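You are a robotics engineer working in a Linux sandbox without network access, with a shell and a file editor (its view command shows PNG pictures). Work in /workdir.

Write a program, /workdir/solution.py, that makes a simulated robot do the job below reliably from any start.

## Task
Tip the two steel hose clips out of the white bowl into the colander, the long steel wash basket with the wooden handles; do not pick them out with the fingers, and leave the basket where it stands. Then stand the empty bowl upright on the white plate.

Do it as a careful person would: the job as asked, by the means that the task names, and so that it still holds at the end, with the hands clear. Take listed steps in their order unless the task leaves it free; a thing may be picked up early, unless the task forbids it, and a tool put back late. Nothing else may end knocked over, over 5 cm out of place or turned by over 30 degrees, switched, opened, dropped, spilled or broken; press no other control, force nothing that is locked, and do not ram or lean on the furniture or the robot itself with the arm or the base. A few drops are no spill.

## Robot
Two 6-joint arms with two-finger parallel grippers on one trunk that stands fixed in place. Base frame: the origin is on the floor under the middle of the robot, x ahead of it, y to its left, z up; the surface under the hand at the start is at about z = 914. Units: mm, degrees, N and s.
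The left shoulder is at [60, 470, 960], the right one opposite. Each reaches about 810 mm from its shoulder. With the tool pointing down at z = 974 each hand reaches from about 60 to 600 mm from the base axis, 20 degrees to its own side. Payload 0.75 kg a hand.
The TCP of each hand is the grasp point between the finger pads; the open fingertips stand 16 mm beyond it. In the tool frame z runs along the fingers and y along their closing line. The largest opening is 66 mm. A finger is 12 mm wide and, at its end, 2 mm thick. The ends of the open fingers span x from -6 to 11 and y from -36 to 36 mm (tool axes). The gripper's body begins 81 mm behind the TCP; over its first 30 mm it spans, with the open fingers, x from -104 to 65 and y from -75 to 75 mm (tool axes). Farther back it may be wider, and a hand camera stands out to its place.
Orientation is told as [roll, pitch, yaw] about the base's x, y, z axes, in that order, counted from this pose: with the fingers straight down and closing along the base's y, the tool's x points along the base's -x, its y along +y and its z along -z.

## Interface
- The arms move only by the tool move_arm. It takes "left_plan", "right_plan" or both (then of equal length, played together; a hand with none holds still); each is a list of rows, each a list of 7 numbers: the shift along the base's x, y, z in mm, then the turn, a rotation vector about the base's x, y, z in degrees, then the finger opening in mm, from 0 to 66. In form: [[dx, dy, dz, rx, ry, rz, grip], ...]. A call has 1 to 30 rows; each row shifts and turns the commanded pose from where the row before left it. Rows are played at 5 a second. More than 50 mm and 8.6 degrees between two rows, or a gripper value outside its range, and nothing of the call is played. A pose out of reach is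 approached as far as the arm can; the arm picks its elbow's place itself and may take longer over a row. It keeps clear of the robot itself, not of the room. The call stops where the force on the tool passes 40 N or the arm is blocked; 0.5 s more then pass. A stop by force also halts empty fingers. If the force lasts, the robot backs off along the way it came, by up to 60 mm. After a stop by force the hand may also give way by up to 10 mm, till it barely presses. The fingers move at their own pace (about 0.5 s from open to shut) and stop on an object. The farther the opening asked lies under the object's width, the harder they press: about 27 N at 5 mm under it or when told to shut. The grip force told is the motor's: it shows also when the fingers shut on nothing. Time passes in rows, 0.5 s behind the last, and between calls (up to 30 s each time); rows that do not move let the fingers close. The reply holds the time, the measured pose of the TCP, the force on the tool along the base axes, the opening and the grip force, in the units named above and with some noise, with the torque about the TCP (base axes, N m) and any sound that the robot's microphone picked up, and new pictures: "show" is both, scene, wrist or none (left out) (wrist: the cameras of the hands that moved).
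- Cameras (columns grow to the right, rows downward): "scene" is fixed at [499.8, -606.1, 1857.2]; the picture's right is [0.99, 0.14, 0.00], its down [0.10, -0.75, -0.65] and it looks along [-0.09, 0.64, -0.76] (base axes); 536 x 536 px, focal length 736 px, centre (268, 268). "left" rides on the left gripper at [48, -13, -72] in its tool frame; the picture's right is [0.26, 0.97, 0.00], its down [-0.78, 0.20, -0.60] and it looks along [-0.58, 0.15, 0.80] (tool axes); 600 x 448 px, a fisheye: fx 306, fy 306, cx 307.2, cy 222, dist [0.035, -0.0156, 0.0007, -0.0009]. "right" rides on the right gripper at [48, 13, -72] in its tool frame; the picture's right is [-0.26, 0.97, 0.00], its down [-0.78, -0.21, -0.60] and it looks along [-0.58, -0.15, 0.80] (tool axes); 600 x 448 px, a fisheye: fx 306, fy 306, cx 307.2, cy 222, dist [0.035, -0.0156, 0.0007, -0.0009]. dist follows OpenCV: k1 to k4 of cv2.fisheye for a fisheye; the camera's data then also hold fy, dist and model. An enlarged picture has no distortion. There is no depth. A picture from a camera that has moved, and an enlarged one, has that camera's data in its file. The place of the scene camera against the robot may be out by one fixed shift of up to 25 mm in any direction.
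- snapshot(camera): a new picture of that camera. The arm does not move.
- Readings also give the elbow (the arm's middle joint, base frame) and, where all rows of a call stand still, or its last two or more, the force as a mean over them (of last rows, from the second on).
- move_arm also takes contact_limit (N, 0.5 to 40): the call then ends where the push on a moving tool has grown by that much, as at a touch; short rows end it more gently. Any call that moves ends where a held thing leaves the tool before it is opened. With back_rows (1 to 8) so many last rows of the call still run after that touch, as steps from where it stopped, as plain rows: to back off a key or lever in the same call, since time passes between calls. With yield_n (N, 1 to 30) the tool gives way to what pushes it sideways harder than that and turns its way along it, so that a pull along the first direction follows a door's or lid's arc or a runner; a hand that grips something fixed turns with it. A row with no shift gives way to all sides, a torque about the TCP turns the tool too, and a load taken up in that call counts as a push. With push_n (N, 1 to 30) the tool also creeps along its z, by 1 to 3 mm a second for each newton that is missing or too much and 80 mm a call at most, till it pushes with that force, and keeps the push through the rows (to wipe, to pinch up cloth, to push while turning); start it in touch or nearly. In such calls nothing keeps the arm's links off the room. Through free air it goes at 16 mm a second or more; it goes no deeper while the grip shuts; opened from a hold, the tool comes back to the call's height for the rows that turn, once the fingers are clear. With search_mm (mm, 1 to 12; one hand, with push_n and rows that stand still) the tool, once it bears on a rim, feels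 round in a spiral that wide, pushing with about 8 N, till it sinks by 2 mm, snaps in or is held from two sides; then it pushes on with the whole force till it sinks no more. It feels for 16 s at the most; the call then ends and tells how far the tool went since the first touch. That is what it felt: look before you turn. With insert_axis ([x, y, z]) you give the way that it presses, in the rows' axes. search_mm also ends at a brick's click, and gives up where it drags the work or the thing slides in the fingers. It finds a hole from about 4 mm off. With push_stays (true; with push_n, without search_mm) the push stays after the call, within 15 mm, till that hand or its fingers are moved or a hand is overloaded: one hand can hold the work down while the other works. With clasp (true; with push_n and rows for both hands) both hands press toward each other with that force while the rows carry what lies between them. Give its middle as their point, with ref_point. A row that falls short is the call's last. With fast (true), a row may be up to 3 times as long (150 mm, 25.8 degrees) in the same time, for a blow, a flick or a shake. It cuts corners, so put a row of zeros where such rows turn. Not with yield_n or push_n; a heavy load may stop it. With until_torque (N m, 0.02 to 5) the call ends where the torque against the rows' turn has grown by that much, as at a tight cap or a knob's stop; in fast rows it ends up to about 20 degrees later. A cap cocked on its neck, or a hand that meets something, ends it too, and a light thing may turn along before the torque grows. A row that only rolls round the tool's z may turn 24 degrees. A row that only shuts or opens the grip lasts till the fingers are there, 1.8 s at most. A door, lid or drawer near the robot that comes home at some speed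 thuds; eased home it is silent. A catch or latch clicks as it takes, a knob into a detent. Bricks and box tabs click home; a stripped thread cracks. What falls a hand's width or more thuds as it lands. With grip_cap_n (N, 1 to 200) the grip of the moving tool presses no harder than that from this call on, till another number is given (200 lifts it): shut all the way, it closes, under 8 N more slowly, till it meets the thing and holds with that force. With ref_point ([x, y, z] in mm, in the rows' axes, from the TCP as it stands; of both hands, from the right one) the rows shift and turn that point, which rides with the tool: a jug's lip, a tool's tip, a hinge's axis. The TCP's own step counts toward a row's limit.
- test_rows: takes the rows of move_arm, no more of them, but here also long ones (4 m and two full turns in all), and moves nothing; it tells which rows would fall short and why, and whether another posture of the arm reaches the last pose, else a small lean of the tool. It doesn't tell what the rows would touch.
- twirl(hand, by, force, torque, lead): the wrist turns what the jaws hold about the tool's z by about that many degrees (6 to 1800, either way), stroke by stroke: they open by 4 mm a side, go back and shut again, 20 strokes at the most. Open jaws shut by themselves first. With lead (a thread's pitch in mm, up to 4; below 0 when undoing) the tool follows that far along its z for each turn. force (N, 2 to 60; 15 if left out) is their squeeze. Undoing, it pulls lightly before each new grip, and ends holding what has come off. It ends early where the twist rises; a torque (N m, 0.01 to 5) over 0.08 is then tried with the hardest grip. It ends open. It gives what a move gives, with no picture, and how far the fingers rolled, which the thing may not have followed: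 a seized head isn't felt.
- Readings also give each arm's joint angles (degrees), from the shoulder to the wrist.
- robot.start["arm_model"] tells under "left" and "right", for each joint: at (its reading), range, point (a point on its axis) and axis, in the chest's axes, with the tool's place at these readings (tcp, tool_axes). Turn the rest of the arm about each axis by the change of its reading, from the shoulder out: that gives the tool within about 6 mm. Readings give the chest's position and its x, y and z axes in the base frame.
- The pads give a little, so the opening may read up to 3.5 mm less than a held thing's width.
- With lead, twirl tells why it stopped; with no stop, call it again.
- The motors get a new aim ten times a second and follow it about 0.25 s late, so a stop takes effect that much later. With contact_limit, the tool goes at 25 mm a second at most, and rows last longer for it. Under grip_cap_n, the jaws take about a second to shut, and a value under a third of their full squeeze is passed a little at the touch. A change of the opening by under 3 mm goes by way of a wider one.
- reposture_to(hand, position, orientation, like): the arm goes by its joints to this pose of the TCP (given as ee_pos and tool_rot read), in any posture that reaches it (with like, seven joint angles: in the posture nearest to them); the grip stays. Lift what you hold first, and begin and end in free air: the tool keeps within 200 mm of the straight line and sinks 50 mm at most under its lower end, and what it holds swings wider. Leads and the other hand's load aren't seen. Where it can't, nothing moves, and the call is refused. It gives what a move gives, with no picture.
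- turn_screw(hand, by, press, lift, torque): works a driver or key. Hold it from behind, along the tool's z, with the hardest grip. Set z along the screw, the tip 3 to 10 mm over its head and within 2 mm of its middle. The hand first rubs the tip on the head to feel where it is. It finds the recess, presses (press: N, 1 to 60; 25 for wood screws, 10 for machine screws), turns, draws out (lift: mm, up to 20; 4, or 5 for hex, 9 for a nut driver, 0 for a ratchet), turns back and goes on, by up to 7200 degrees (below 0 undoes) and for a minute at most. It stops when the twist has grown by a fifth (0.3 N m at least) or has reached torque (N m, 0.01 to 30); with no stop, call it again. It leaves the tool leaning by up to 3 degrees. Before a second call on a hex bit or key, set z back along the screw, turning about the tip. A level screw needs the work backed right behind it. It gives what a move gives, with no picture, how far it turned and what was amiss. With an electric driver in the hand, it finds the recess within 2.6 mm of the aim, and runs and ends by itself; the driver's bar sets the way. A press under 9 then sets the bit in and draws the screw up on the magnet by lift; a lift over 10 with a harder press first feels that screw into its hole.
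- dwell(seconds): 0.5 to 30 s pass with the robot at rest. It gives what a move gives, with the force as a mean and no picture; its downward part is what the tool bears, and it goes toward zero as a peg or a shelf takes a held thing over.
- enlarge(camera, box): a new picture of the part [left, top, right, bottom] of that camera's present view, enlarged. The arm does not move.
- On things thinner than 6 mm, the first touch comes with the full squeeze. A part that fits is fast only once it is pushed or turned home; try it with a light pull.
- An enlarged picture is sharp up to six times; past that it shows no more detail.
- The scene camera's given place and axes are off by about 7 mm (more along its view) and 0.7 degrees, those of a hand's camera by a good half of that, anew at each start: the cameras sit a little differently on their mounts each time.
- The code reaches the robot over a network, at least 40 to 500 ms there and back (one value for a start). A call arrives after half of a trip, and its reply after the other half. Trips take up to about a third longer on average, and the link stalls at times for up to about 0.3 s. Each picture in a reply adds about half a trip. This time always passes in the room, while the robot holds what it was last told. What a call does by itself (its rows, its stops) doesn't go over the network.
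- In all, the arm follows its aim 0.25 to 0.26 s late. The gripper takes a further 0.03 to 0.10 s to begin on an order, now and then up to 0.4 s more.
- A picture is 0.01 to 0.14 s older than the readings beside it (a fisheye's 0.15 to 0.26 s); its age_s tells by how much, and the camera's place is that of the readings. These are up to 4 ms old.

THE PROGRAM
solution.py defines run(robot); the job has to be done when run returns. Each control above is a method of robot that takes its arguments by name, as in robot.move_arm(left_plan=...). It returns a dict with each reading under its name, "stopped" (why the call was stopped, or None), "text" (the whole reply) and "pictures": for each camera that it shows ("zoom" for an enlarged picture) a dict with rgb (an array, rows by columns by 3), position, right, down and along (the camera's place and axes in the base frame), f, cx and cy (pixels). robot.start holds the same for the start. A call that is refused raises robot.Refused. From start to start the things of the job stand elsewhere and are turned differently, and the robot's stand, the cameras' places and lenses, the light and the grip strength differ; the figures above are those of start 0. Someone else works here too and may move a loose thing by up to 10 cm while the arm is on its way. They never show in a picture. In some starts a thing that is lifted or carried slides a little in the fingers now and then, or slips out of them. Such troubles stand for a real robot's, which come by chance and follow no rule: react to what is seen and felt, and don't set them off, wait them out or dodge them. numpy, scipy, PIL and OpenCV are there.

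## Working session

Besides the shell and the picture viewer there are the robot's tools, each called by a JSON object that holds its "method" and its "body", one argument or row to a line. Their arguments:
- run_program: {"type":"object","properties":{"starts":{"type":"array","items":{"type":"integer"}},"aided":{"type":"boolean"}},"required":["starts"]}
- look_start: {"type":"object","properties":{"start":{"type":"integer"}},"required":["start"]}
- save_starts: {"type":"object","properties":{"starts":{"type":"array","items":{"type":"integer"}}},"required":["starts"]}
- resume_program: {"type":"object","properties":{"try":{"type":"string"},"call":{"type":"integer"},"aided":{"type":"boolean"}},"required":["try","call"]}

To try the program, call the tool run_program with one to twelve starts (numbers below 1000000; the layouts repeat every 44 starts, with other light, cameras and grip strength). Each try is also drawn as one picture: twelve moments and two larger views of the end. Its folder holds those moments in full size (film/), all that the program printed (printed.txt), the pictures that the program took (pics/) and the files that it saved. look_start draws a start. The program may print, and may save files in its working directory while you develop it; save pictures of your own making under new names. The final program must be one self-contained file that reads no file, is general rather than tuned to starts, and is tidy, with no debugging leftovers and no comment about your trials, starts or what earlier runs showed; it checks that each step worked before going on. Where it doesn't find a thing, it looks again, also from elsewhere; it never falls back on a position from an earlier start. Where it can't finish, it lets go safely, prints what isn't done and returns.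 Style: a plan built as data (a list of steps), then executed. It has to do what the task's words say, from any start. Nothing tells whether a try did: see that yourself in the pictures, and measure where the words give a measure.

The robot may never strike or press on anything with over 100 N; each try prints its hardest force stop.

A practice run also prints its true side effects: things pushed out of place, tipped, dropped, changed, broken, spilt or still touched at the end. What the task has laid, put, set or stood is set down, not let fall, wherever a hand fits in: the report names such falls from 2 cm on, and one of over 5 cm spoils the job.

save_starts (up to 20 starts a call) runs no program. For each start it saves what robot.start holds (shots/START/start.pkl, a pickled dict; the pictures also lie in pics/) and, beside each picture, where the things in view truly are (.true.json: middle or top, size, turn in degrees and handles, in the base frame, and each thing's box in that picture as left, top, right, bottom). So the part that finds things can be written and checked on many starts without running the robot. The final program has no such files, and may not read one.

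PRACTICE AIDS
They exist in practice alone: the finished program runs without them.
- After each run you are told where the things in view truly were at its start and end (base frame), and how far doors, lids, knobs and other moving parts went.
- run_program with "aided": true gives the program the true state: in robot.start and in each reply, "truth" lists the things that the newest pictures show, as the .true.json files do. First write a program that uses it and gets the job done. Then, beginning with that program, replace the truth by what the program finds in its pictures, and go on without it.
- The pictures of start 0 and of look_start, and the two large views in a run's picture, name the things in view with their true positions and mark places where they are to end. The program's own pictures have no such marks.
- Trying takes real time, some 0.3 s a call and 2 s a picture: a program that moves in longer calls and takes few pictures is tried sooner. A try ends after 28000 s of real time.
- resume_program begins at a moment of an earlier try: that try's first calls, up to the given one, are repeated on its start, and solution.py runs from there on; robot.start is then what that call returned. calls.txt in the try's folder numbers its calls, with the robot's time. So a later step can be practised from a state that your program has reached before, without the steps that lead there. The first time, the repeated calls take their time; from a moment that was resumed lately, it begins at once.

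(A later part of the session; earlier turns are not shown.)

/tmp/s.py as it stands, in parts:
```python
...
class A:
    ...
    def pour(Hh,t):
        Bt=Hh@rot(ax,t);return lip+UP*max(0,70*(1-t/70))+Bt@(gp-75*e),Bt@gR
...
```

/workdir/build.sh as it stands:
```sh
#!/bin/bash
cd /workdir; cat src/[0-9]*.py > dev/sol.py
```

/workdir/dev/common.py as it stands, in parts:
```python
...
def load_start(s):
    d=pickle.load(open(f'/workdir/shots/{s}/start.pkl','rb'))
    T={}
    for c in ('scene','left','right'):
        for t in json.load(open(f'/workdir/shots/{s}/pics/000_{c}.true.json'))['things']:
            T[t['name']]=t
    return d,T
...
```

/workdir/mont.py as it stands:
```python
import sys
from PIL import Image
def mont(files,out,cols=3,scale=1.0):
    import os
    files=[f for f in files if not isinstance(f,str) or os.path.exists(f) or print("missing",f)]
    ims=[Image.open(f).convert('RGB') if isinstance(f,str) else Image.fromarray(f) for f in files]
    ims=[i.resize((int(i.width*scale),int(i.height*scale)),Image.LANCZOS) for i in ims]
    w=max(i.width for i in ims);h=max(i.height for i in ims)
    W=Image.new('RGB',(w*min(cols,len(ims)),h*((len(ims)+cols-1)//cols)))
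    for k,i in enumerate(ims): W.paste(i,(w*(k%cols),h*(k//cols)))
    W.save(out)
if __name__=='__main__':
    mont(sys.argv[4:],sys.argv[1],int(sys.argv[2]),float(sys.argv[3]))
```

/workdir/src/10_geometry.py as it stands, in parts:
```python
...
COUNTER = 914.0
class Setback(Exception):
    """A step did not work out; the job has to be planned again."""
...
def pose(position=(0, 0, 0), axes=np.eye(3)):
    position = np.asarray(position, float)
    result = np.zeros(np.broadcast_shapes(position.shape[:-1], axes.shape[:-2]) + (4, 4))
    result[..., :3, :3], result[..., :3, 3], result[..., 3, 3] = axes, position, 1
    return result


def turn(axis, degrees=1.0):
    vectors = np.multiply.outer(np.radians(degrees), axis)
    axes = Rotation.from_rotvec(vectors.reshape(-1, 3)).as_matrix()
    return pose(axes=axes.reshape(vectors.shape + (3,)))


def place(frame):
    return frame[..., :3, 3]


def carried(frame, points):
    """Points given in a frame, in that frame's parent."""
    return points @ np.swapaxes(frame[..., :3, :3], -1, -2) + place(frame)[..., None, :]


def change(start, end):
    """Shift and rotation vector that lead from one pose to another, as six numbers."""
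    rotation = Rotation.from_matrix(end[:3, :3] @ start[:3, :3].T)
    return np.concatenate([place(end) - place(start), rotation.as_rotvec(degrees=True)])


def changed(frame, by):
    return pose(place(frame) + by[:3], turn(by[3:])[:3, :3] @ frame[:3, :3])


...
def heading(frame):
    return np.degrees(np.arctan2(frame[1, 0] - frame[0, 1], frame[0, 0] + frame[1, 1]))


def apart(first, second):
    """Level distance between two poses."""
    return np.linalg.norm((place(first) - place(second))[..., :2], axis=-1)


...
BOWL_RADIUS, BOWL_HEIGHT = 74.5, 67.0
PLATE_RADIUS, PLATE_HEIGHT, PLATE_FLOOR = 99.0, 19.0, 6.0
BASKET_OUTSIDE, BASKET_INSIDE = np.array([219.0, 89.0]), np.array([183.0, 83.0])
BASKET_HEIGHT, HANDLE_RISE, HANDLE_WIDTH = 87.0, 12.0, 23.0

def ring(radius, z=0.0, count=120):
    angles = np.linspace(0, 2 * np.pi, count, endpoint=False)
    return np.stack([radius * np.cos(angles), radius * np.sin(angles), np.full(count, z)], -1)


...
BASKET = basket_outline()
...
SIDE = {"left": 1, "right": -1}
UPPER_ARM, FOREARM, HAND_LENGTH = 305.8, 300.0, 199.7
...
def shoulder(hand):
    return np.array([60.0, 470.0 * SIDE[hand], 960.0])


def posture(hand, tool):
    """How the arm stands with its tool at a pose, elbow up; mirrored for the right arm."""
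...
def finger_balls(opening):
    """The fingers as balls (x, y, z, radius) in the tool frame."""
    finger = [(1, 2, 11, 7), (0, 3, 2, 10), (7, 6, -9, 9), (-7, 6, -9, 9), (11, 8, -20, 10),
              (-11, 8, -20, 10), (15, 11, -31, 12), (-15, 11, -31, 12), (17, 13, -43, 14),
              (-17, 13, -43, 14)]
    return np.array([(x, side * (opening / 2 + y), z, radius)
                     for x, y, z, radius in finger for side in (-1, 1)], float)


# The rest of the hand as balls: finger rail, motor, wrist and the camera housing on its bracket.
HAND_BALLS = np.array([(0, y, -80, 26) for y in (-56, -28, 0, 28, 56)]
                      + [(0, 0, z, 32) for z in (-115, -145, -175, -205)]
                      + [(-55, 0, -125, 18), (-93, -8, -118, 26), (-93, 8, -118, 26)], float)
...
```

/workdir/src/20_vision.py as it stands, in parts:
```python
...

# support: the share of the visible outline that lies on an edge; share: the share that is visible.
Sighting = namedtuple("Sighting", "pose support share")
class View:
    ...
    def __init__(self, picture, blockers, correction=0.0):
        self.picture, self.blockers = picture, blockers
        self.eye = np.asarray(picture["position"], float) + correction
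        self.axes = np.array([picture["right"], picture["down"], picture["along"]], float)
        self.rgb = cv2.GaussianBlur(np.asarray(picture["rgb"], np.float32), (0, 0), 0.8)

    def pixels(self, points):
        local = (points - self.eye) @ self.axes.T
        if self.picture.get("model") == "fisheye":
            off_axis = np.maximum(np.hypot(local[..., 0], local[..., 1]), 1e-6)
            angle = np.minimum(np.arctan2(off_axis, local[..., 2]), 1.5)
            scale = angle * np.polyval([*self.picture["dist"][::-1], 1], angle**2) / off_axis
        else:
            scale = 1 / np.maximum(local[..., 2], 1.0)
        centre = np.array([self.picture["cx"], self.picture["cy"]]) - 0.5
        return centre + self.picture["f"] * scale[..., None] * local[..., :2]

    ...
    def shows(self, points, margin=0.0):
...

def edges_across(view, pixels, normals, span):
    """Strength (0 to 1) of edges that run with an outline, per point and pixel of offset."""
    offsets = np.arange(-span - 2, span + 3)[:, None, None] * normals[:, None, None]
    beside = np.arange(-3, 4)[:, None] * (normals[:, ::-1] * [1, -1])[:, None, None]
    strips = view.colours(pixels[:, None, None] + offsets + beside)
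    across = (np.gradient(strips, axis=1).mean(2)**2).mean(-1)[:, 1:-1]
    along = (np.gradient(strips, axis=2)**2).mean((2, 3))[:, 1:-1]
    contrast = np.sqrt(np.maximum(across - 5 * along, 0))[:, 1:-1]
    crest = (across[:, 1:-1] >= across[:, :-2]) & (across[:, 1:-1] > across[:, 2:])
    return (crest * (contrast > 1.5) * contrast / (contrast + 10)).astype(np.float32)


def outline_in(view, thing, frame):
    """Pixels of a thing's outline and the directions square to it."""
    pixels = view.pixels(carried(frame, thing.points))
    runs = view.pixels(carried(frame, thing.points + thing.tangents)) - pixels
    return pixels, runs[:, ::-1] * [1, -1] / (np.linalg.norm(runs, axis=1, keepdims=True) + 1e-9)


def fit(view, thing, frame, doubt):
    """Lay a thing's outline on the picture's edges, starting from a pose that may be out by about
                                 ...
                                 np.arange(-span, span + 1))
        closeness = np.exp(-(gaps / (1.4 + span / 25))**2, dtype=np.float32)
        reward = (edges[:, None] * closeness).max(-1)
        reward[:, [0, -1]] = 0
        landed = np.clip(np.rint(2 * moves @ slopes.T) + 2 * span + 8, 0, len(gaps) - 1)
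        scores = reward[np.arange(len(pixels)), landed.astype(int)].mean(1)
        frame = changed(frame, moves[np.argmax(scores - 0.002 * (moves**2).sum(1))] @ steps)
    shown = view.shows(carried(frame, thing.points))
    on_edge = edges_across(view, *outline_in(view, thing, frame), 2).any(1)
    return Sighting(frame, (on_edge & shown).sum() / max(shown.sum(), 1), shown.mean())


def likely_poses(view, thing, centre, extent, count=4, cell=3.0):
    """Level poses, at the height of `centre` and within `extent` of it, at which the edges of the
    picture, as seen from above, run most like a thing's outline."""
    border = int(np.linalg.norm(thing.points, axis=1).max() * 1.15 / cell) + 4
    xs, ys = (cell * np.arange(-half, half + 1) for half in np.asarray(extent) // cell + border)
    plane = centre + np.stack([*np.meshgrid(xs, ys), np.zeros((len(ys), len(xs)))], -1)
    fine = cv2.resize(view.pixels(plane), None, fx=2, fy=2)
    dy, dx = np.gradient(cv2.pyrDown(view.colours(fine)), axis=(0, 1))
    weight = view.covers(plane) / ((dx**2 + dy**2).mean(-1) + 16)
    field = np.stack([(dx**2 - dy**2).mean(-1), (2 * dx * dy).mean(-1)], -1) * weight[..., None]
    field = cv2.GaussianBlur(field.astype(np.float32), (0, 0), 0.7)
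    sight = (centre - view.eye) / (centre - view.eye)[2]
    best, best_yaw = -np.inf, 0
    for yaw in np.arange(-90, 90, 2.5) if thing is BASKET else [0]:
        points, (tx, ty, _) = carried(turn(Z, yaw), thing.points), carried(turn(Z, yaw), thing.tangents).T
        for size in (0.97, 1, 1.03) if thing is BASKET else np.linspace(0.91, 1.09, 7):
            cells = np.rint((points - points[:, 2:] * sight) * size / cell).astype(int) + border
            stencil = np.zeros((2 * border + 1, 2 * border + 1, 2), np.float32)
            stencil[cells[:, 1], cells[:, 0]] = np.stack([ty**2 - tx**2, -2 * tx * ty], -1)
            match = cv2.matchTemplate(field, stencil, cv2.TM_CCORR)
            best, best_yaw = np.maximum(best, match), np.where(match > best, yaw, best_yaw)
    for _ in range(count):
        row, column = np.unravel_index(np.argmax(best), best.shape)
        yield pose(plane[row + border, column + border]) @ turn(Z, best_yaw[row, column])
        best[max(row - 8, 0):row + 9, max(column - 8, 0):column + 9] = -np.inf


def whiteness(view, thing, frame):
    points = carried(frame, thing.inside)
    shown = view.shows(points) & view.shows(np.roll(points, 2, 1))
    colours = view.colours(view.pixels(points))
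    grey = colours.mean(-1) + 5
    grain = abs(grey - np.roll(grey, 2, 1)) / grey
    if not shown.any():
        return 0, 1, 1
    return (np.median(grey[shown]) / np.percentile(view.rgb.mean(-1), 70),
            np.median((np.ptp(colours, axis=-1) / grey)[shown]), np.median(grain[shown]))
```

View /workdir/pics/m.png

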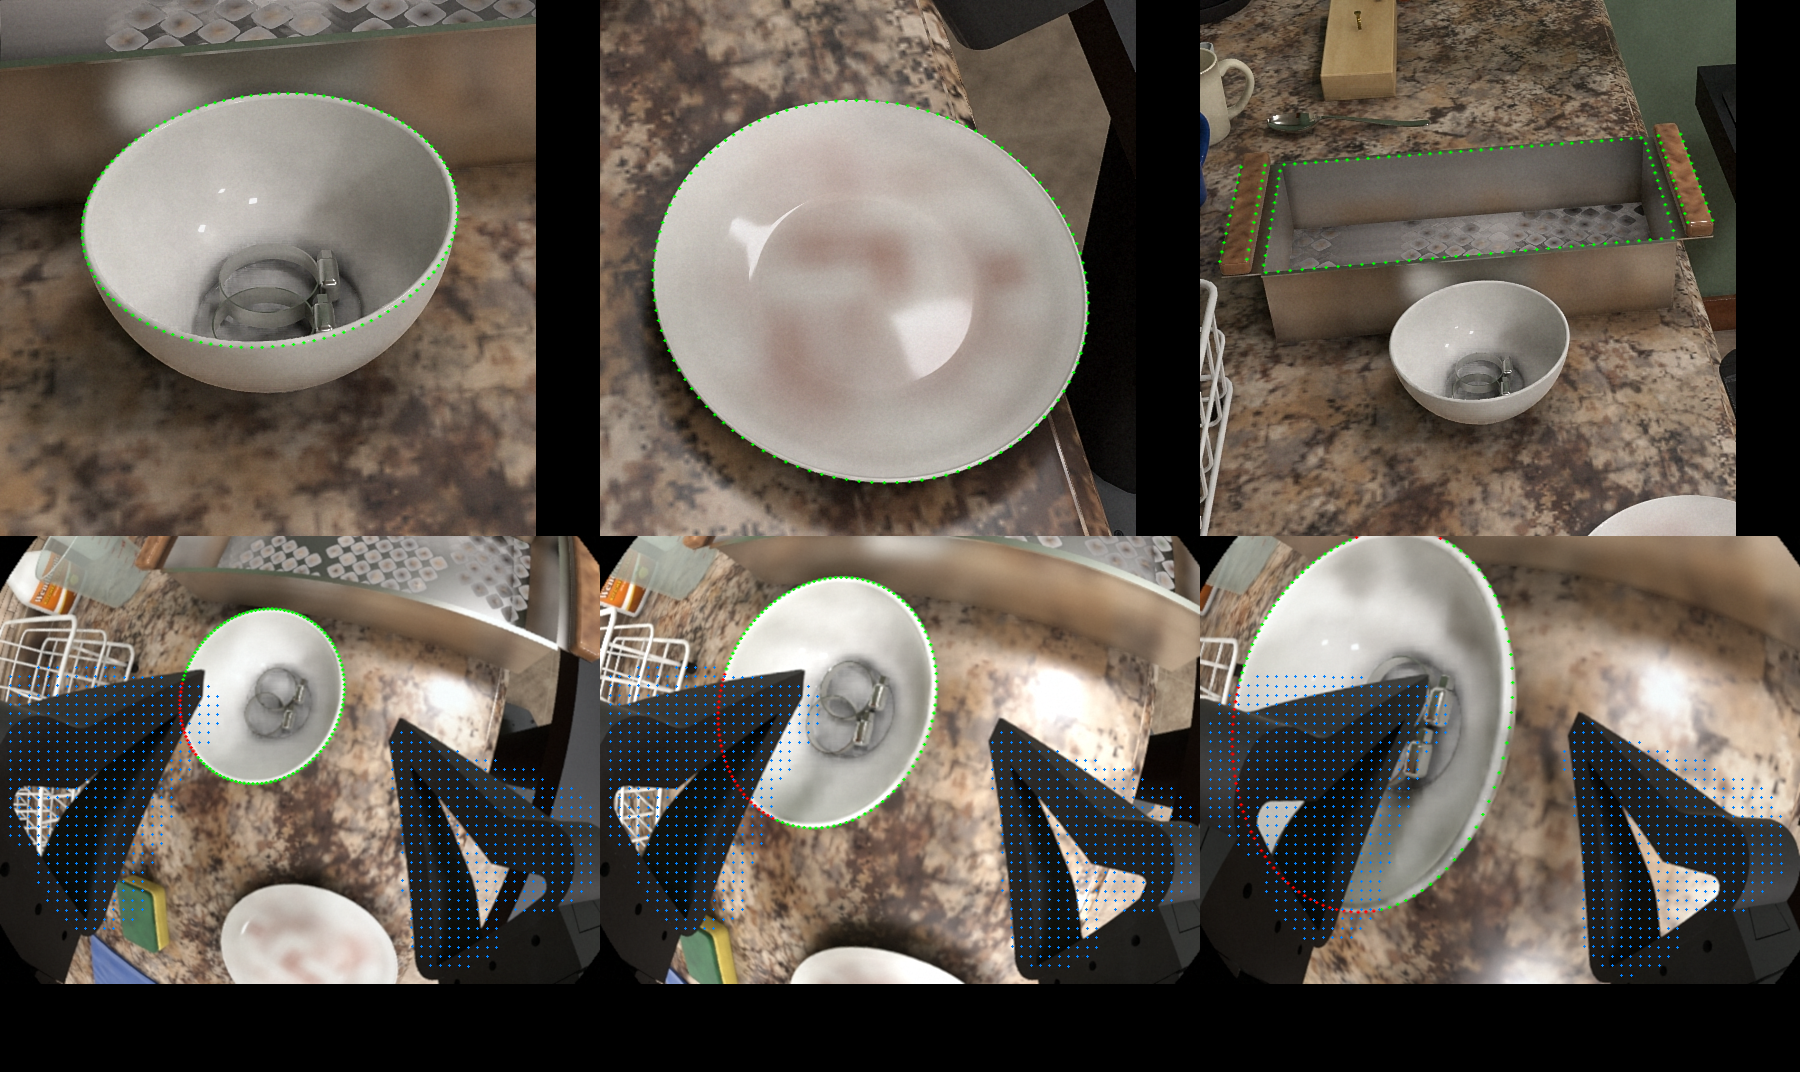

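```bash
cd /workdir/src; python3 - <<'E'
s=open('10_geometry.py').read()
s=s.replace("""    finger = [(1, 2, 11, 7), (0, 3, 2, 10), (7, 6, -9, 9), (-7, 6, -9, 9), (11, 8, -20, 10),
              (-11, 8, -20, 10), (15, 11, -31, 12), (-15, 11, -31, 12), (17, 13, -43, 14),
              (-17, 13, -43, 14)]""","""    finger = [(3, 2, 14, 7), (2, 3, 4, 9), (8, 6, -7, 8), (-3, 6, -8, 8), (12, 8, -18, 10),
              (-6, 8, -20, 9), (19, 11, -32, 12), (-10, 11, -31, 11), (17, 13, -45, 14),
              (-13, 13, -45, 14)]""")
s=s.replace("""HAND_BALLS = np.array([(0, y, -80, 26) for y in (-56, -28, 0, 28, 56)]""","""HAND_BALLS = np.array([(0, y, -80, 25) for y in (-56, -28, 0, 28, 56)]""")
s=s.replace("BASKET_HEIGHT, HANDLE_RISE, HANDLE_WIDTH = 87.0, 12.0, 23.0","BASKET_HEIGHT, HANDLE_RISE, HANDLE_WIDTH = 86.0, 13.0, 23.0")
open('10_geometry.py','w').write(s)
s=open('20_vision.py').read()
s=s[:s.index("def whiteness")]
a=s.index("def edges_across");b=s.index("def outline_in")
s=s[:a]+'''def gradients(view, pixels, normals, span):
    """Squared change of colour across and along an outline, per point and pixel of offset."""
    offsets = np.arange(-span - 1, span + 2)[:, None, None] * normals[:, None, None]
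    beside = np.arange(-3, 4)[:, None] * (normals[:, ::-1] * [1, -1])[:, None, None]
    strips = view.colours(pixels[:, None, None] + offsets + beside)
    across = (np.gradient(strips, axis=1).mean(2)**2).mean(-1)
    along = (np.gradient(strips, axis=2)**2).mean((2, 3))
    return across[:, 1:-1], along[:, 1:-1]


def edges_across(view, pixels, normals, span):
    """Strength (0 to 1) of edges that run with an outline, per point and pixel of offset."""
    across, along = gradients(view, pixels, normals, span + 1)
    contrast = np.sqrt(np.maximum(across - 5 * along, 0))[:, 1:-1]
    crest = (across[:, 1:-1] >= across[:, :-2]) & (across[:, 1:-1] > across[:, 2:])
    return (crest * (contrast > 1.5) * contrast / (contrast + 10)).astype(np.float32)


'''+s[b:]
s=s.replace("""    on_edge = edges_across(view, *outline_in(view, thing, frame), 2).any(1)
    return Sighting(frame, (on_edge & shown).sum() / max(shown.sum(), 1), shown.mean())""","""    across, along = (part.mean(1) for part in gradients(view, *outline_in(view, thing, frame), 1))
    agreement = (across - 3 * along) / (across + 3 * along + 2)
    return Sighting(frame, agreement[shown].sum() / max(shown.sum(), 1), shown.mean())""")
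s=s.replace("# support: the share of the visible outline that lies on an edge; share: the share that is visible.","# support: how well the picture's edges run with the outline (-1 to 1); share: how much of it shows.")
s=s.replace("""        points, (tx, ty, _) = carried(turn(Z, yaw), thing.points), carried(turn(Z, yaw), thing.tangents).T
""","""        points = carried(turn(Z, yaw), thing.points)
        tx, ty, _ = carried(turn(Z, yaw), thing.tangents).T
""").replace("count=4, cell","count=3, cell")
s=s.replace("""        self.picture, self.blockers = picture, blockers
""","""        self.picture, self.blockers = picture, blockers
        self.on_hand = picture.get("model") == "fisheye"
""").replace("""        if self.picture.get("model") == "fisheye":""","        if self.on_hand:")
s+='''def looks_white(view, thing, frame):
    """Whether the face inside a rim is bright, nearly colourless and smooth."""
    points = carried(frame, thing.inside)
    shown = view.shows(points) & view.shows(np.roll(points, 2, 1))
    if not shown.any():
        return False
    colours = view.colours(view.pixels(points))
    grey = colours.mean(-1) + 5
    tint, grain = np.ptp(colours, axis=-1) / grey, abs(grey - np.roll(grey, 2, 1)) / grey
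    return (np.median(grey[shown]) > 0.65 * np.percentile(view.rgb.mean(-1), 70)
            and np.median(tint[shown]) < 0.42 and np.median(grain[shown]) < 0.06)


def believable(view, thing, sighting):
    if thing is BASKET:
        return sighting.share > 0.35 and sighting.support > 0.45
    return (sighting.share > 0.3 and sighting.support > 0.55
            and looks_white(view, thing, sighting.pose))


def follow_up(view, thing, guess):
    """A standing thing's sighting close to a guessed pose, or None."""
    doubt = [10, 10, 10, 5, 5, 2] if view.on_hand else [5, 5, 0, 0, 0, 1.5]
    sighting = fit(view, thing, guess, np.multiply(doubt, [1] * 5 + [thing is BASKET]))
    near = np.linalg.norm(place(sighting.pose) - place(guess)) < (50 if view.on_hand else 12)
    return sighting if near and believable(view, thing, sighting) else None


def search(view, thing, around, extent):
    """A standing thing's best sighting within `extent` (x, y) of a place, or None."""
    centre = np.array([around[0], around[1], COUNTER + thing.height])
    sightings = [follow_up(view, thing, guess) for guess in likely_poses(view, thing, centre, extent)]
    return max(filter(None, sightings), key=lambda s: s.support * np.sqrt(s.share), default=None)


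def clutter(view, bowl):
    """Area (mm2) of the narrow dark marks that a hand's camera sees on the inside of the bowl."""
    grey = view.rgb.mean(-1)
    radii, angles = np.meshgrid(np.arange(0.5, 68), np.radians(np.arange(0, 360, 1.0)))
    depths = np.minimum(np.sqrt(72.0**2 - radii**2) - 8, 59)
    points = carried(bowl, np.stack([radii * np.cos(angles), radii * np.sin(angles), -depths], -1))
    local_eye = place(np.linalg.inv(bowl) @ pose(view.eye))
    crossing = points + (view.eye - points) * (depths / (depths + local_eye[2]))[..., None]
    shown = view.shows(points, margin=3) & (np.linalg.norm(crossing - place(bowl), axis=-1) < 66)
    size = 2 * int(4 * view.picture["f"] / (local_eye[2] + 80)) + 1
    disc = cv2.getStructuringElement(cv2.MORPH_ELLIPSE, (size, size))
    glaze = cv2.morphologyEx(grey, cv2.MORPH_CLOSE, disc)
    columns, rows = np.rint(view.pixels(points[shown])).astype(int).T
    return radii[shown][(grey < 0.8 * glaze)[rows, columns]].sum()


'''
open('20_vision.py','w').write(s)
E
cat > 30_planning.py <<'E'
# ------------------------------------------------------------------------------------- planning

# The bowl is pinched deep on its wall. The fingers also lean along the rim: that puts the hand's
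# camera above the bowl and lets a roll of the wrist tip it. Leans are listed best first.
WALL_ANGLE, GRIP_DEPTH, LEANS = 31.0, 30.0, (25, 15, 0, 35, 45)
WIDE, AJAR, SHUT = 66.0, 46.0, 0.0

SAG = 32.0  # how far the loaded hand may hang under its aim
LOW_CARRY = COUNTER + BOWL_HEIGHT + SAG + 48  # heights of the bowl's rim
HIGH_CARRY = COUNTER + BASKET_HEIGHT + BOWL_HEIGHT + SAG + 28
POUR_DIP = 22.0  # how far the bowl comes down as it is tipped
FULL_TILT = 105.0
STRETCH_LIMIT = 574.0  # on a straighter arm, joint friction reads as a large force
HEADINGS = np.arange(0.0, 360.0, 5.0)

Step = namedtuple("Step", "action arguments")
Pour = namedtuple("Pour", "level axis")  # the bowl's upright pose and, in its frame, the tilt axis


def grip(hand, lean):
    """Pose of the tool in the bowl's frame, holding the rim on its +x side."""
    angle = np.radians(WALL_ANGLE)
    down_wall = np.array([-np.sin(angle), 0, -np.cos(angle)])
    closing = SIDE[hand] * np.array([np.cos(angle), 0, -np.sin(angle)])
    axes = np.column_stack([np.cross(closing, down_wall), closing, down_wall])
    return pose(BOWL_RADIUS * X + GRIP_DEPTH * down_wall, axes) @ turn(Y, lean)


def strain(hand, tool, slack=0.0):
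    """How awkward a tool pose is for the arm; infinite beyond its limits (widened by `slack`)."""
    stretch, roll, bend, spin, _, wrist = posture(hand, tool)
    most_bend = np.where(spin < -125, 95, 114)  # the camera housing must clear the forearm
    possible = ((stretch < STRETCH_LIMIT + 2 * slack) & (abs(roll) < 160 + slack)
                & (bend > 18 - 2 * slack) & (bend < most_bend + 2 * slack)
                & (spin > -163 - slack) & (spin < 60 + 10 * slack)
                & (np.linalg.norm((wrist - shoulder(hand))[..., :2], axis=-1) > 210 - 5 * slack))
    cost = (np.exp((stretch - 555) / 20) + np.exp((-spin - 160) / 8) + np.exp((20 - bend) / 8)
            + 0.2 * (roll / 90)**2 + 0.2 * ((spin + 110) / 70)**2)
    return np.where(possible, cost, np.inf)


def within_reach(hand, tool, stretch=STRETCH_LIMIT - 6):
    """The pose, drawn level toward the shoulder as far as it takes to keep the elbow bent."""
    arm = posture(hand, tool).wrist - shoulder(hand)
    level = arm * [1, 1, 0]
    allowed = np.sqrt(np.maximum(stretch**2 - arm[..., 2:]**2, 0))
    excess = np.maximum(1 - allowed / np.linalg.norm(level, axis=-1, keepdims=True), 0)
    return pose(-excess * level) @ tool


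def drawn_back(hand, tool, distance):
    """The pose from which the fingers come down over the bowl's wall."""
    return within_reach(hand, pose(distance * (0.6 * Z - 0.45 * tool[..., :3, 2])) @ tool)


def at_height(hand, tool, held, height):
    """The pose that carries the bowl's rim at the given height."""
    rise = np.multiply.outer(height - place(tool @ held)[..., 2], Z)
    return within_reach(hand, pose(rise) @ tool)


def box_distance(points, half):
    beyond = abs(points[..., :2]) - half
    return np.linalg.norm(np.maximum(beyond, 0), axis=-1) + np.minimum(beyond.max(-1), 0)


def basket_gap(basket, frame, balls):
    """Least distance between the basket's walls and balls that ride on a frame."""
    points = carried(np.linalg.inv(basket) @ frame, balls[:, :3])
    beside = np.maximum(box_distance(points, BASKET_OUTSIDE), -box_distance(points, BASKET_INSIDE))
    above = points[..., 2] - np.interp(abs(points[..., 0]), (150, 190), (0, HANDLE_RISE))
    return (np.hypot(np.maximum(beside, 0), np.maximum(above, 0)) - balls[:, 3]).min(-1)


def hand_gap(basket, tool, opening):
    """Least distance from the hand to the basket, and from its body to plate height."""
    lowest = (carried(tool, HAND_BALLS[:, :3])[..., 2] - HAND_BALLS[:, 3]).min(-1)
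    return np.minimum(basket_gap(basket, tool, np.vstack([finger_balls(opening), HAND_BALLS])),
                      lowest - COUNTER - PLATE_HEIGHT)


BOWL_BALLS = np.vstack([np.column_stack([ring(radius, z, 16), np.full(16, size)])
                        for radius, z, size in ((59, -4, 16), (45, -22, 22), (20, -45, 23))])


def carry_gap(basket, tool, held):
    """Least distance from the basket to the hand or the bowl, with the arm hanging its lowest."""
    sagged = pose(-SAG * Z) @ tool
    return np.minimum(hand_gap(basket, sagged, SHUT), basket_gap(basket, sagged @ held, BOWL_BALLS))


def crowding(gap, least):
    return np.where(gap > least, np.exp((least - np.maximum(gap, least)) / 10), np.inf)


def best_stance(hand, held, bowl, basket):
    """Cost and tool pose of the best way to hold a standing bowl, which may be turned at will."""
    tools = bowl @ turn(Z, HEADINGS) @ np.linalg.inv(held)
    costs = 0
    for tool in (tools, drawn_back(hand, tools, 50), drawn_back(hand, tools, 150)):
        costs = costs + strain(hand, tool) + crowding(hand_gap(basket, tool, AJAR), 10)
    return costs.min(), tools[np.argmin(costs)]


def tipped(pour, tilt):
    """The bowl's pose at a tilt of a pour."""
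    return pose(-POUR_DIP * min(tilt / 60, 1) * Z) @ pour.level @ turn(pour.axis, tilt)


def best_pour(hand, held, basket):
    """Cost and form of the best way to tip the bowl over the basket."""
    spots = np.array([(along, across, 0) for along in (-100, -80, -55, -30, 0, 40)
                      for across in (-14, 0, 14)], float)
    centres = carried(basket, spots) * [1, 1, 0] + HIGH_CARRY * Z
    levels = pose(centres)[:, None] @ turn(Z, HEADINGS)
    options = []
    for lip in (180, 195, 205, 215, 225, 235):  # degrees round the rim from the fingers
        outlet = turn(Z, SIDE[hand] * lip)[:3, 0]
        pours = Pour(levels, np.cross(Z, outlet))
        landing = place(np.linalg.inv(basket) @ levels @ pose(40 * outlet))
        costs = (((lip - 180) / 60)**2 + (spots[:, None, 1] / 20)**2
                 + 2 * crowding(-box_distance(landing, BASKET_INSIDE), 45))
        for tilt in np.linspace(0, FULL_TILT, 6):
            tools = tipped(pours, tilt) @ np.linalg.inv(held)
            gap = hand_gap(basket, pose(-SAG * Z) @ tools, SHUT)
            costs = costs + strain(hand, tools) / 3 + crowding(gap, 0)
        best = np.unravel_index(np.argmin(costs), costs.shape)
        options.append((costs[best], Pour(levels[best], pours.axis)))
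    return min(options, key=lambda option: option[0])


def swing(hand, start, end):
    """Poses that take the wrist straight from start to end, turning the way that the joints
    allow; None if neither way does."""
    wrist = pose(-HAND_LENGTH * Z)
    start, end = start @ wrist, end @ wrist
    short = heading(end @ np.linalg.inv(start))
    for yaw in (short, short - np.copysign(360, short)):
        rest = change(start, pose(place(end), (turn(Z, -yaw) @ end)[:3, :3]))
        path = np.array([changed(changed(start, part * rest), np.r_[0, 0, 0, part * yaw * Z])
                         for part in np.linspace(0, 1, 41)[1:]]) @ np.linalg.inv(wrist)
        possible = np.isfinite(strain(hand, path, slack=5))
        if possible[min(np.argmax(possible), 4):].all():
            return path
    return None


def standing(position, floor=0.0):
    """Pose of the bowl standing upright at a place."""
    return pose([position[0], position[1], COUNTER + floor + BOWL_HEIGHT])


def free_spots(plate, basket):
    """Places for the bowl between the plate and the basket, where there is sure to be counter."""
    ends = carried(basket, np.outer((-75, -35, 0, 40), X))
    spots = [standing(place(plate) + part * (end - place(plate)))
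             for end in ends for part in np.linspace(0.3, 0.75, 16)]
    return [spot for spot in spots if apart(spot, plate) > PLATE_RADIUS + BOWL_RADIUS + 10
            and box_distance(place(np.linalg.inv(basket) @ spot), BASKET_OUTSIDE) > BOWL_RADIUS + 25]


def make_plan(bowl, plate, basket, emptied):
    """The steps that finish the job. One hand does it all if it can; otherwise the bowl is also
    stood on the counter, before or after the pour, for the other hand or for another grip."""
    goal = standing(place(plate), PLATE_FLOOR)
    stations = [bowl, goal] + free_spots(plate, basket)
    holds = [(hand, lean) for hand in SIDE for lean in LEANS]
    carrying, pouring = [], []  # per hold: cost of a leg from each station to each station
    for hand, lean in holds:
        held = np.linalg.inv(grip(hand, lean))
        costs, tools = map(np.array, zip(*(best_stance(hand, held, s, basket) for s in stations)))
        legs = 20 + 2 * LEANS.index(lean) + costs[:, None] + costs
        rises = np.array([at_height(hand, tools, held, height)
                          for height in np.linspace(LOW_CARRY, HIGH_CARRY, 4)])
        blocked = np.where((carry_gap(basket, rises, held) > 0).all(0), 0, np.inf)
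        carrying.append(legs)
        pouring.append(legs if emptied else
                       legs + blocked[:, None] + blocked + best_pour(hand, held, basket)[0])
    carrying, pouring = np.array(carrying), np.array(pouring)
    before, after = carrying.min(0)[0].copy(), carrying.min(0)[:, 1].copy()
    before[:2], after[:2] = (0, np.inf), (np.inf, 0)
    totals = before[:, None] + pouring.min(0) + after
    if not np.isfinite(totals.min()):
        raise Setback("the arms find no way between the bowl, the basket and the plate")
    first, second = np.unravel_index(np.argmin(totals), totals.shape)
    plan = []
    for start, end, pours in ((0, first, False), (first, second, not emptied), (second, 1, False)):
        if start != end or pours:
            hand, lean = holds[np.argmin((pouring if pours else carrying)[:, start, end])]
            plan += [Step("grasp", (hand, lean)), Step("lift", (hand,))]
            plan += [Step("pour", (hand,))] * pours
            plan += [Step("stand_on_plate", (hand,)) if end == 1 else
                     Step("stand_on_counter", (hand, stations[end]))]
            plan += [Step("release", (hand,)), Step("park", (hand,))]
    return plan


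E
cd ..; ./build.sh; cd dev; cat > t6.py <<'E'
from common import *
from sol import *
import time
def world(T):
    c=T['colander']
    return standing(T['cereal bowl']['centre']),pose([*T['side plate']['centre'][:2],COUNTER+PLATE_HEIGHT]),pose([*c['centre'][:2],COUNTER+BASKET_HEIGHT])@turn(Z,(c['yaw']+90)%180-90)
def show(b,p,k):
    try: plan=make_plan(b,p,k,False)
    except Setback as e: return 'NONE'
    o='';cur=b
    for st in plan:
        h=st.arguments[0]
        f=lambda t:'%.0f/%.0f/%.0f/%.0f'%tuple(posture(h,t)[:4])
        if st.action=='grasp': held=np.linalg.inv(grip(*st.arguments));o+=f' | {h[0]}{st.arguments[1]} '+f(best_stance(h,held,cur,k)[1])
        if st.action=='pour':
            c,P=best_pour(h,held,k);q=posture(h,np.array([tipped(P,t)@np.linalg.inv(held) for t in range(0,106,5)]))
            out=np.cross(P.axis,Z);d=(np.linalg.inv(k)@P.level)[:3,:3]@out
            o+=' POUR c%.1f at %s lip %.0f dir %.0f d %.0f spin %.0f'%(c,place(np.linalg.inv(k)@P.level)[:2].round(),np.degrees(np.arctan2(out[1],out[0]))%360,np.degrees(np.arctan2(d[1],d[0])),q.stretch.max(),q.spin.min())
        if st.action=='stand_on_counter': cur=st.arguments[1];o+=f' ->{place(cur)[:2].round()}'
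        if st.action=='stand_on_plate': o+=' plate '+f(best_stance(h,held,standing(place(p),6),k)[1])
    return o
if __name__=='__main__':
  t0=time.time()
  for s in range(20):
    d,T=load_start(s);print(s,show(*world(T)))
  print(time.time()-t0)
E
python3 t6.py
```

```text
0  | l25 446/-31/35/-77 POUR c2.5 at [-100.    0.] lip 235 dir 32 d 553 spin -120 plate 277/-46/48/-38
1  | r35 569/0/38/-134 POUR c1.3 at [-80.  14.] lip 155 dir -57 d 491 spin -139 ->[527.  33.] | l25 489/-16/34/-100 plate 380/-40/37/-60
2  | l25 446/-31/35/-77 POUR c3.5 at [-100.    0.] lip 235 dir 35 d 569 spin -122 plate 271/-46/57/-29
3  | l25 387/-40/36/-60 POUR c2.0 at [-100.    0.] lip 225 dir 31 d 549 spin -136 plate 274/-45/59/-25
4  | l25 387/-40/36/-60 POUR c1.3 at [-100.    0.] lip 225 dir 25 d 517 spin -125 plate 269/-46/58/-27
5  | l25 402/-41/39/-58 POUR c2.7 at [-100.    0.] lip 235 dir 36 d 554 spin -119 plate 276/-46/53/-32
6  | l25 417/-39/38/-62 POUR c2.2 at [-100.    0.] lip 235 dir 30 d 546 spin -120 plate 266/-45/62/-22
7  | l25 387/-40/36/-60 POUR c1.9 at [-100.    0.] lip 235 dir 19 d 546 spin -126 plate 276/-45/63/-21
8  | l25 360/-42/35/-59 POUR c1.4 at [-100.    0.] lip 225 dir 24 d 529 spin -131 plate 272/-40/74/-8
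9  | l25 387/-40/36/-60 POUR c1.3 at [-100.    0.] lip 225 dir 25 d 517 spin -125 plate 272/-43/66/-17
10  | l25 360/-42/35/-59 POUR c1.6 at [-100.    0.] lip 225 dir 18 d 543 spin -136 plate 263/-39/76/-6
11  | r25 508/-5/35/-118 POUR c1.1 at [-80.   0.] lip 145 dir -39 d 430 spin -124 ->[432.  19.] | l25 444/-34/37/-71 plate 290/-45/40/-49
12  | l25 417/-39/38/-62 POUR c2.2 at [-100.    0.] lip 235 dir 30 d 546 spin -120 plate 276/-45/59/-25
13  | l25 387/-40/36/-60 POUR c2.0 at [-100.    0.] lip 225 dir 28 d 550 spin -136 plate 276/-45/59/-25
14  | l25 417/-39/38/-62 POUR c5.1 at [-100.   14.] lip 235 dir 35 d 567 spin -120 plate 280/-46/51/-35
15  | l25 422/-36/36/-67 POUR c4.1 at [-100.    0.] lip 235 dir 37 d 572 spin -119 plate 288/-46/46/-40
16  | l25 387/-40/36/-60 POUR c1.9 at [-100.    0.] lip 225 dir 27 d 546 spin -135 plate 273/-45/61/-24
17  | r25 511/3/35/-129 POUR c1.0 at [-100.    0.] lip 135 dir -20 d 476 spin -119 ->[486.  18.] | l25 473/-25/35/-85 plate 303/-41/34/-59
18  | l25 417/-39/38/-62 POUR c2.2 at [-100.    0.] lip 235 dir 30 d 546 spin -120 plate 284/-46/50/-35
19  | l25 387/-40/36/-60 POUR c1.2 at [-100.    0.] lip 225 dir 24 d 515 spin -127 plate 273/-40/73/-9
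74.69473171234131
```

```bash
cd /workdir && ls && cat build.sh && cat src/10_geometry.py
```

```text
build.sh
dev
mont.py
pics
runs
shots
solution.py
src
start0
tab.py
#!/bin/bash
cd /workdir; cat src/[0-9]*.py > dev/sol.py
"""Tip the hose clips from the bowl into the wash basket, then stand the bowl on the plate.

The things are found by fitting their outlines to edges in the pictures. From their places a list
of steps is planned and then carried out. Every step checks its own result; after a setback the
robot looks afresh and plans again. Lengths are in mm, angles in degrees, poses are 4 x 4 matrices,
and most geometric functions also take whole arrays of poses.
"""
from collections import namedtuple

import cv2
import numpy as np
from scipy.spatial.transform import Rotation

X, Y, Z = np.eye(3)
COUNTER = 914.0


class Setback(Exception):
    """A step did not work out; the job has to be planned again."""


# ---------------------------------------------------------------------------------------- poses

def pose(position=(0, 0, 0), axes=np.eye(3)):
    position = np.asarray(position, float)
    result = np.zeros(np.broadcast_shapes(position.shape[:-1], axes.shape[:-2]) + (4, 4))
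    result[..., :3, :3], result[..., :3, 3], result[..., 3, 3] = axes, position, 1
    return result


def turn(axis, degrees=1.0):
    vectors = np.multiply.outer(np.radians(degrees), axis)
    axes = Rotation.from_rotvec(vectors.reshape(-1, 3)).as_matrix()
    return pose(axes=axes.reshape(vectors.shape + (3,)))


def place(frame):
    return frame[..., :3, 3]


def carried(frame, points):
    """Points given in a frame, in that frame's parent."""
    return points @ np.swapaxes(frame[..., :3, :3], -1, -2) + place(frame)[..., None, :]


def change(start, end):
    """Shift and rotation vector that lead from one pose to another, as six numbers."""
    rotation = Rotation.from_matrix(end[:3, :3] @ start[:3, :3].T)
    return np.concatenate([place(end) - place(start), rotation.as_rotvec(degrees=True)])


def changed(frame, by):
    return pose(place(frame) + by[:3], turn(by[3:])[:3, :3] @ frame[:3, :3])


def slant(frame):
    """Angle between a frame's z and the vertical."""
    return np.degrees(np.arccos(np.clip(frame[..., 2, 2], -1, 1)))


def heading(frame):
    return np.degrees(np.arctan2(frame[1, 0] - frame[0, 1], frame[0, 0] + frame[1, 1]))


def apart(first, second):
    """Level distance between two poses."""
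    return np.linalg.norm((place(first) - place(second))[..., :2], axis=-1)


# --------------------------------------------------------------------------------------- things

# A thing's frame lies in the middle of its rim, `height` above its foot. Its outline consists of
# points with the direction of the edge at each; `inside` holds points on its white face, if any.
Thing = namedtuple("Thing", "name height points tangents inside")

BOWL_RADIUS, BOWL_HEIGHT = 74.5, 67.0
PLATE_RADIUS, PLATE_HEIGHT, PLATE_FLOOR = 99.0, 19.0, 6.0
BASKET_OUTSIDE, BASKET_INSIDE = np.array([219.0, 89.0]), np.array([183.0, 83.0])
BASKET_HEIGHT, HANDLE_RISE, HANDLE_WIDTH = 86.0, 13.0, 23.0


def ring(radius, z=0.0, count=120):
    angles = np.linspace(0, 2 * np.pi, count, endpoint=False)
    return np.stack([radius * np.cos(angles), radius * np.sin(angles), np.full(count, z)], -1)


def dish(name, radius, height, face):
    inside = np.stack([ring(r, z) for r, z in face])
    return Thing(name, height, ring(radius), np.cross(Z, ring(1)), inside)


def basket_outline():
    length, width = BASKET_OUTSIDE
    points, tangents = [], []
    for side in (-1, 1):
        for x in np.linspace(-180, 180, 36):
            points.append([x, side * (width + BASKET_INSIDE[1]) / 2, 0])
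            tangents.append(X)
        for x, z in ((length, 8), (length - HANDLE_WIDTH, 8), (BASKET_INSIDE[0], 0)):
            for y in np.linspace(-75, 75, 12):
                points.append([side * x, y, z])
                tangents.append(Y)
    return Thing("basket", BASKET_HEIGHT, np.array(points), np.array(tangents), None)


BOWL = dish("bowl", BOWL_RADIUS, BOWL_HEIGHT, face=((69, -7), (66, -16)))
PLATE = dish("plate", PLATE_RADIUS, PLATE_HEIGHT, face=((91, -2), (80, -6)))
BASKET = basket_outline()


# ------------------------------------------------------------------------------------- the arms

SIDE = {"left": 1, "right": -1}
UPPER_ARM, FOREARM, HAND_LENGTH = 305.8, 300.0, 199.7
FINGERS_DOWN = pose(axes=np.diag([-1.0, 1.0, -1.0]))

# stretch: from shoulder to wrist; roll, bend and spin: the three joints of the wrist.
Posture = namedtuple("Posture", "stretch roll bend spin elbow wrist")


def shoulder(hand):
    return np.array([60.0, 470.0 * SIDE[hand], 960.0])


def posture(hand, tool):
    """How the arm stands with its tool at a pose, elbow up; mirrored for the right arm."""
    def dot(a, b):
        return (a * b).sum(-1)

    x, y, z = (tool[..., :3, column] for column in range(3))
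    wrist = place(tool) - HAND_LENGTH * z
    stretch = np.linalg.norm(wrist - shoulder(hand), axis=-1, keepdims=True)
    outward = (wrist - shoulder(hand)) / stretch
    sideways = np.cross(Z, outward)
    sideways /= np.linalg.norm(sideways, axis=-1, keepdims=True)
    cosine = np.clip((UPPER_ARM**2 + stretch**2 - FOREARM**2) / (2 * UPPER_ARM * stretch), -1, 1)
    elbow = shoulder(hand) + UPPER_ARM * (
        cosine * outward + np.sqrt(1 - cosine**2) * np.cross(outward, sideways))
    forearm = (wrist - elbow) / np.linalg.norm(wrist - elbow, axis=-1, keepdims=True)
    hinge = np.cross(forearm, z)
    roll = SIDE[hand] * np.arctan2(dot(z, sideways), dot(hinge, sideways))
    bend = np.arccos(np.clip(dot(z, forearm), -1, 1))
    spin = SIDE[hand] * np.arctan2(dot(hinge, x), dot(hinge, y))
    return Posture(stretch[..., 0], *np.degrees([roll, bend, spin]), elbow, wrist)


def finger_balls(opening):
    """The fingers as balls (x, y, z, radius) in the tool frame."""
    finger = [(3, 2, 14, 7), (2, 3, 4, 9), (8, 6, -7, 8), (-3, 6, -8, 8), (12, 8, -18, 10),
              (-6, 8, -20, 9), (19, 11, -32, 12), (-10, 11, -31, 11), (17, 13, -45, 14),
              (-13, 13, -45, 14)]
    return np.array([(x, side * (opening / 2 + y), z, radius)
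                     for x, y, z, radius in finger for side in (-1, 1)], float)


# The rest of the hand as balls: finger rail, motor, wrist and the camera housing on its bracket.
HAND_BALLS = np.array([(0, y, -80, 25) for y in (-56, -28, 0, 28, 56)]
                      + [(0, 0, z, 32) for z in (-115, -145, -175, -205)]
                      + [(-55, 0, -125, 18), (-93, -8, -118, 26), (-93, 8, -118, 26)], float)


def balls_at(frame, balls):
    return np.column_stack([carried(frame, balls[:, :3]), balls[:, 3]])


def arm_balls(hand, tool, opening):
    """The whole arm as balls in the base frame."""
    stance = posture(hand, tool)
    links = np.vstack([np.linspace(shoulder(hand), stance.elbow, 9),
                       np.linspace(stance.elbow, stance.wrist, 9)])
    return np.vstack([balls_at(tool, finger_balls(opening)), balls_at(tool, HAND_BALLS),
                      np.column_stack([links, np.full(len(links), 34.0)])])
```

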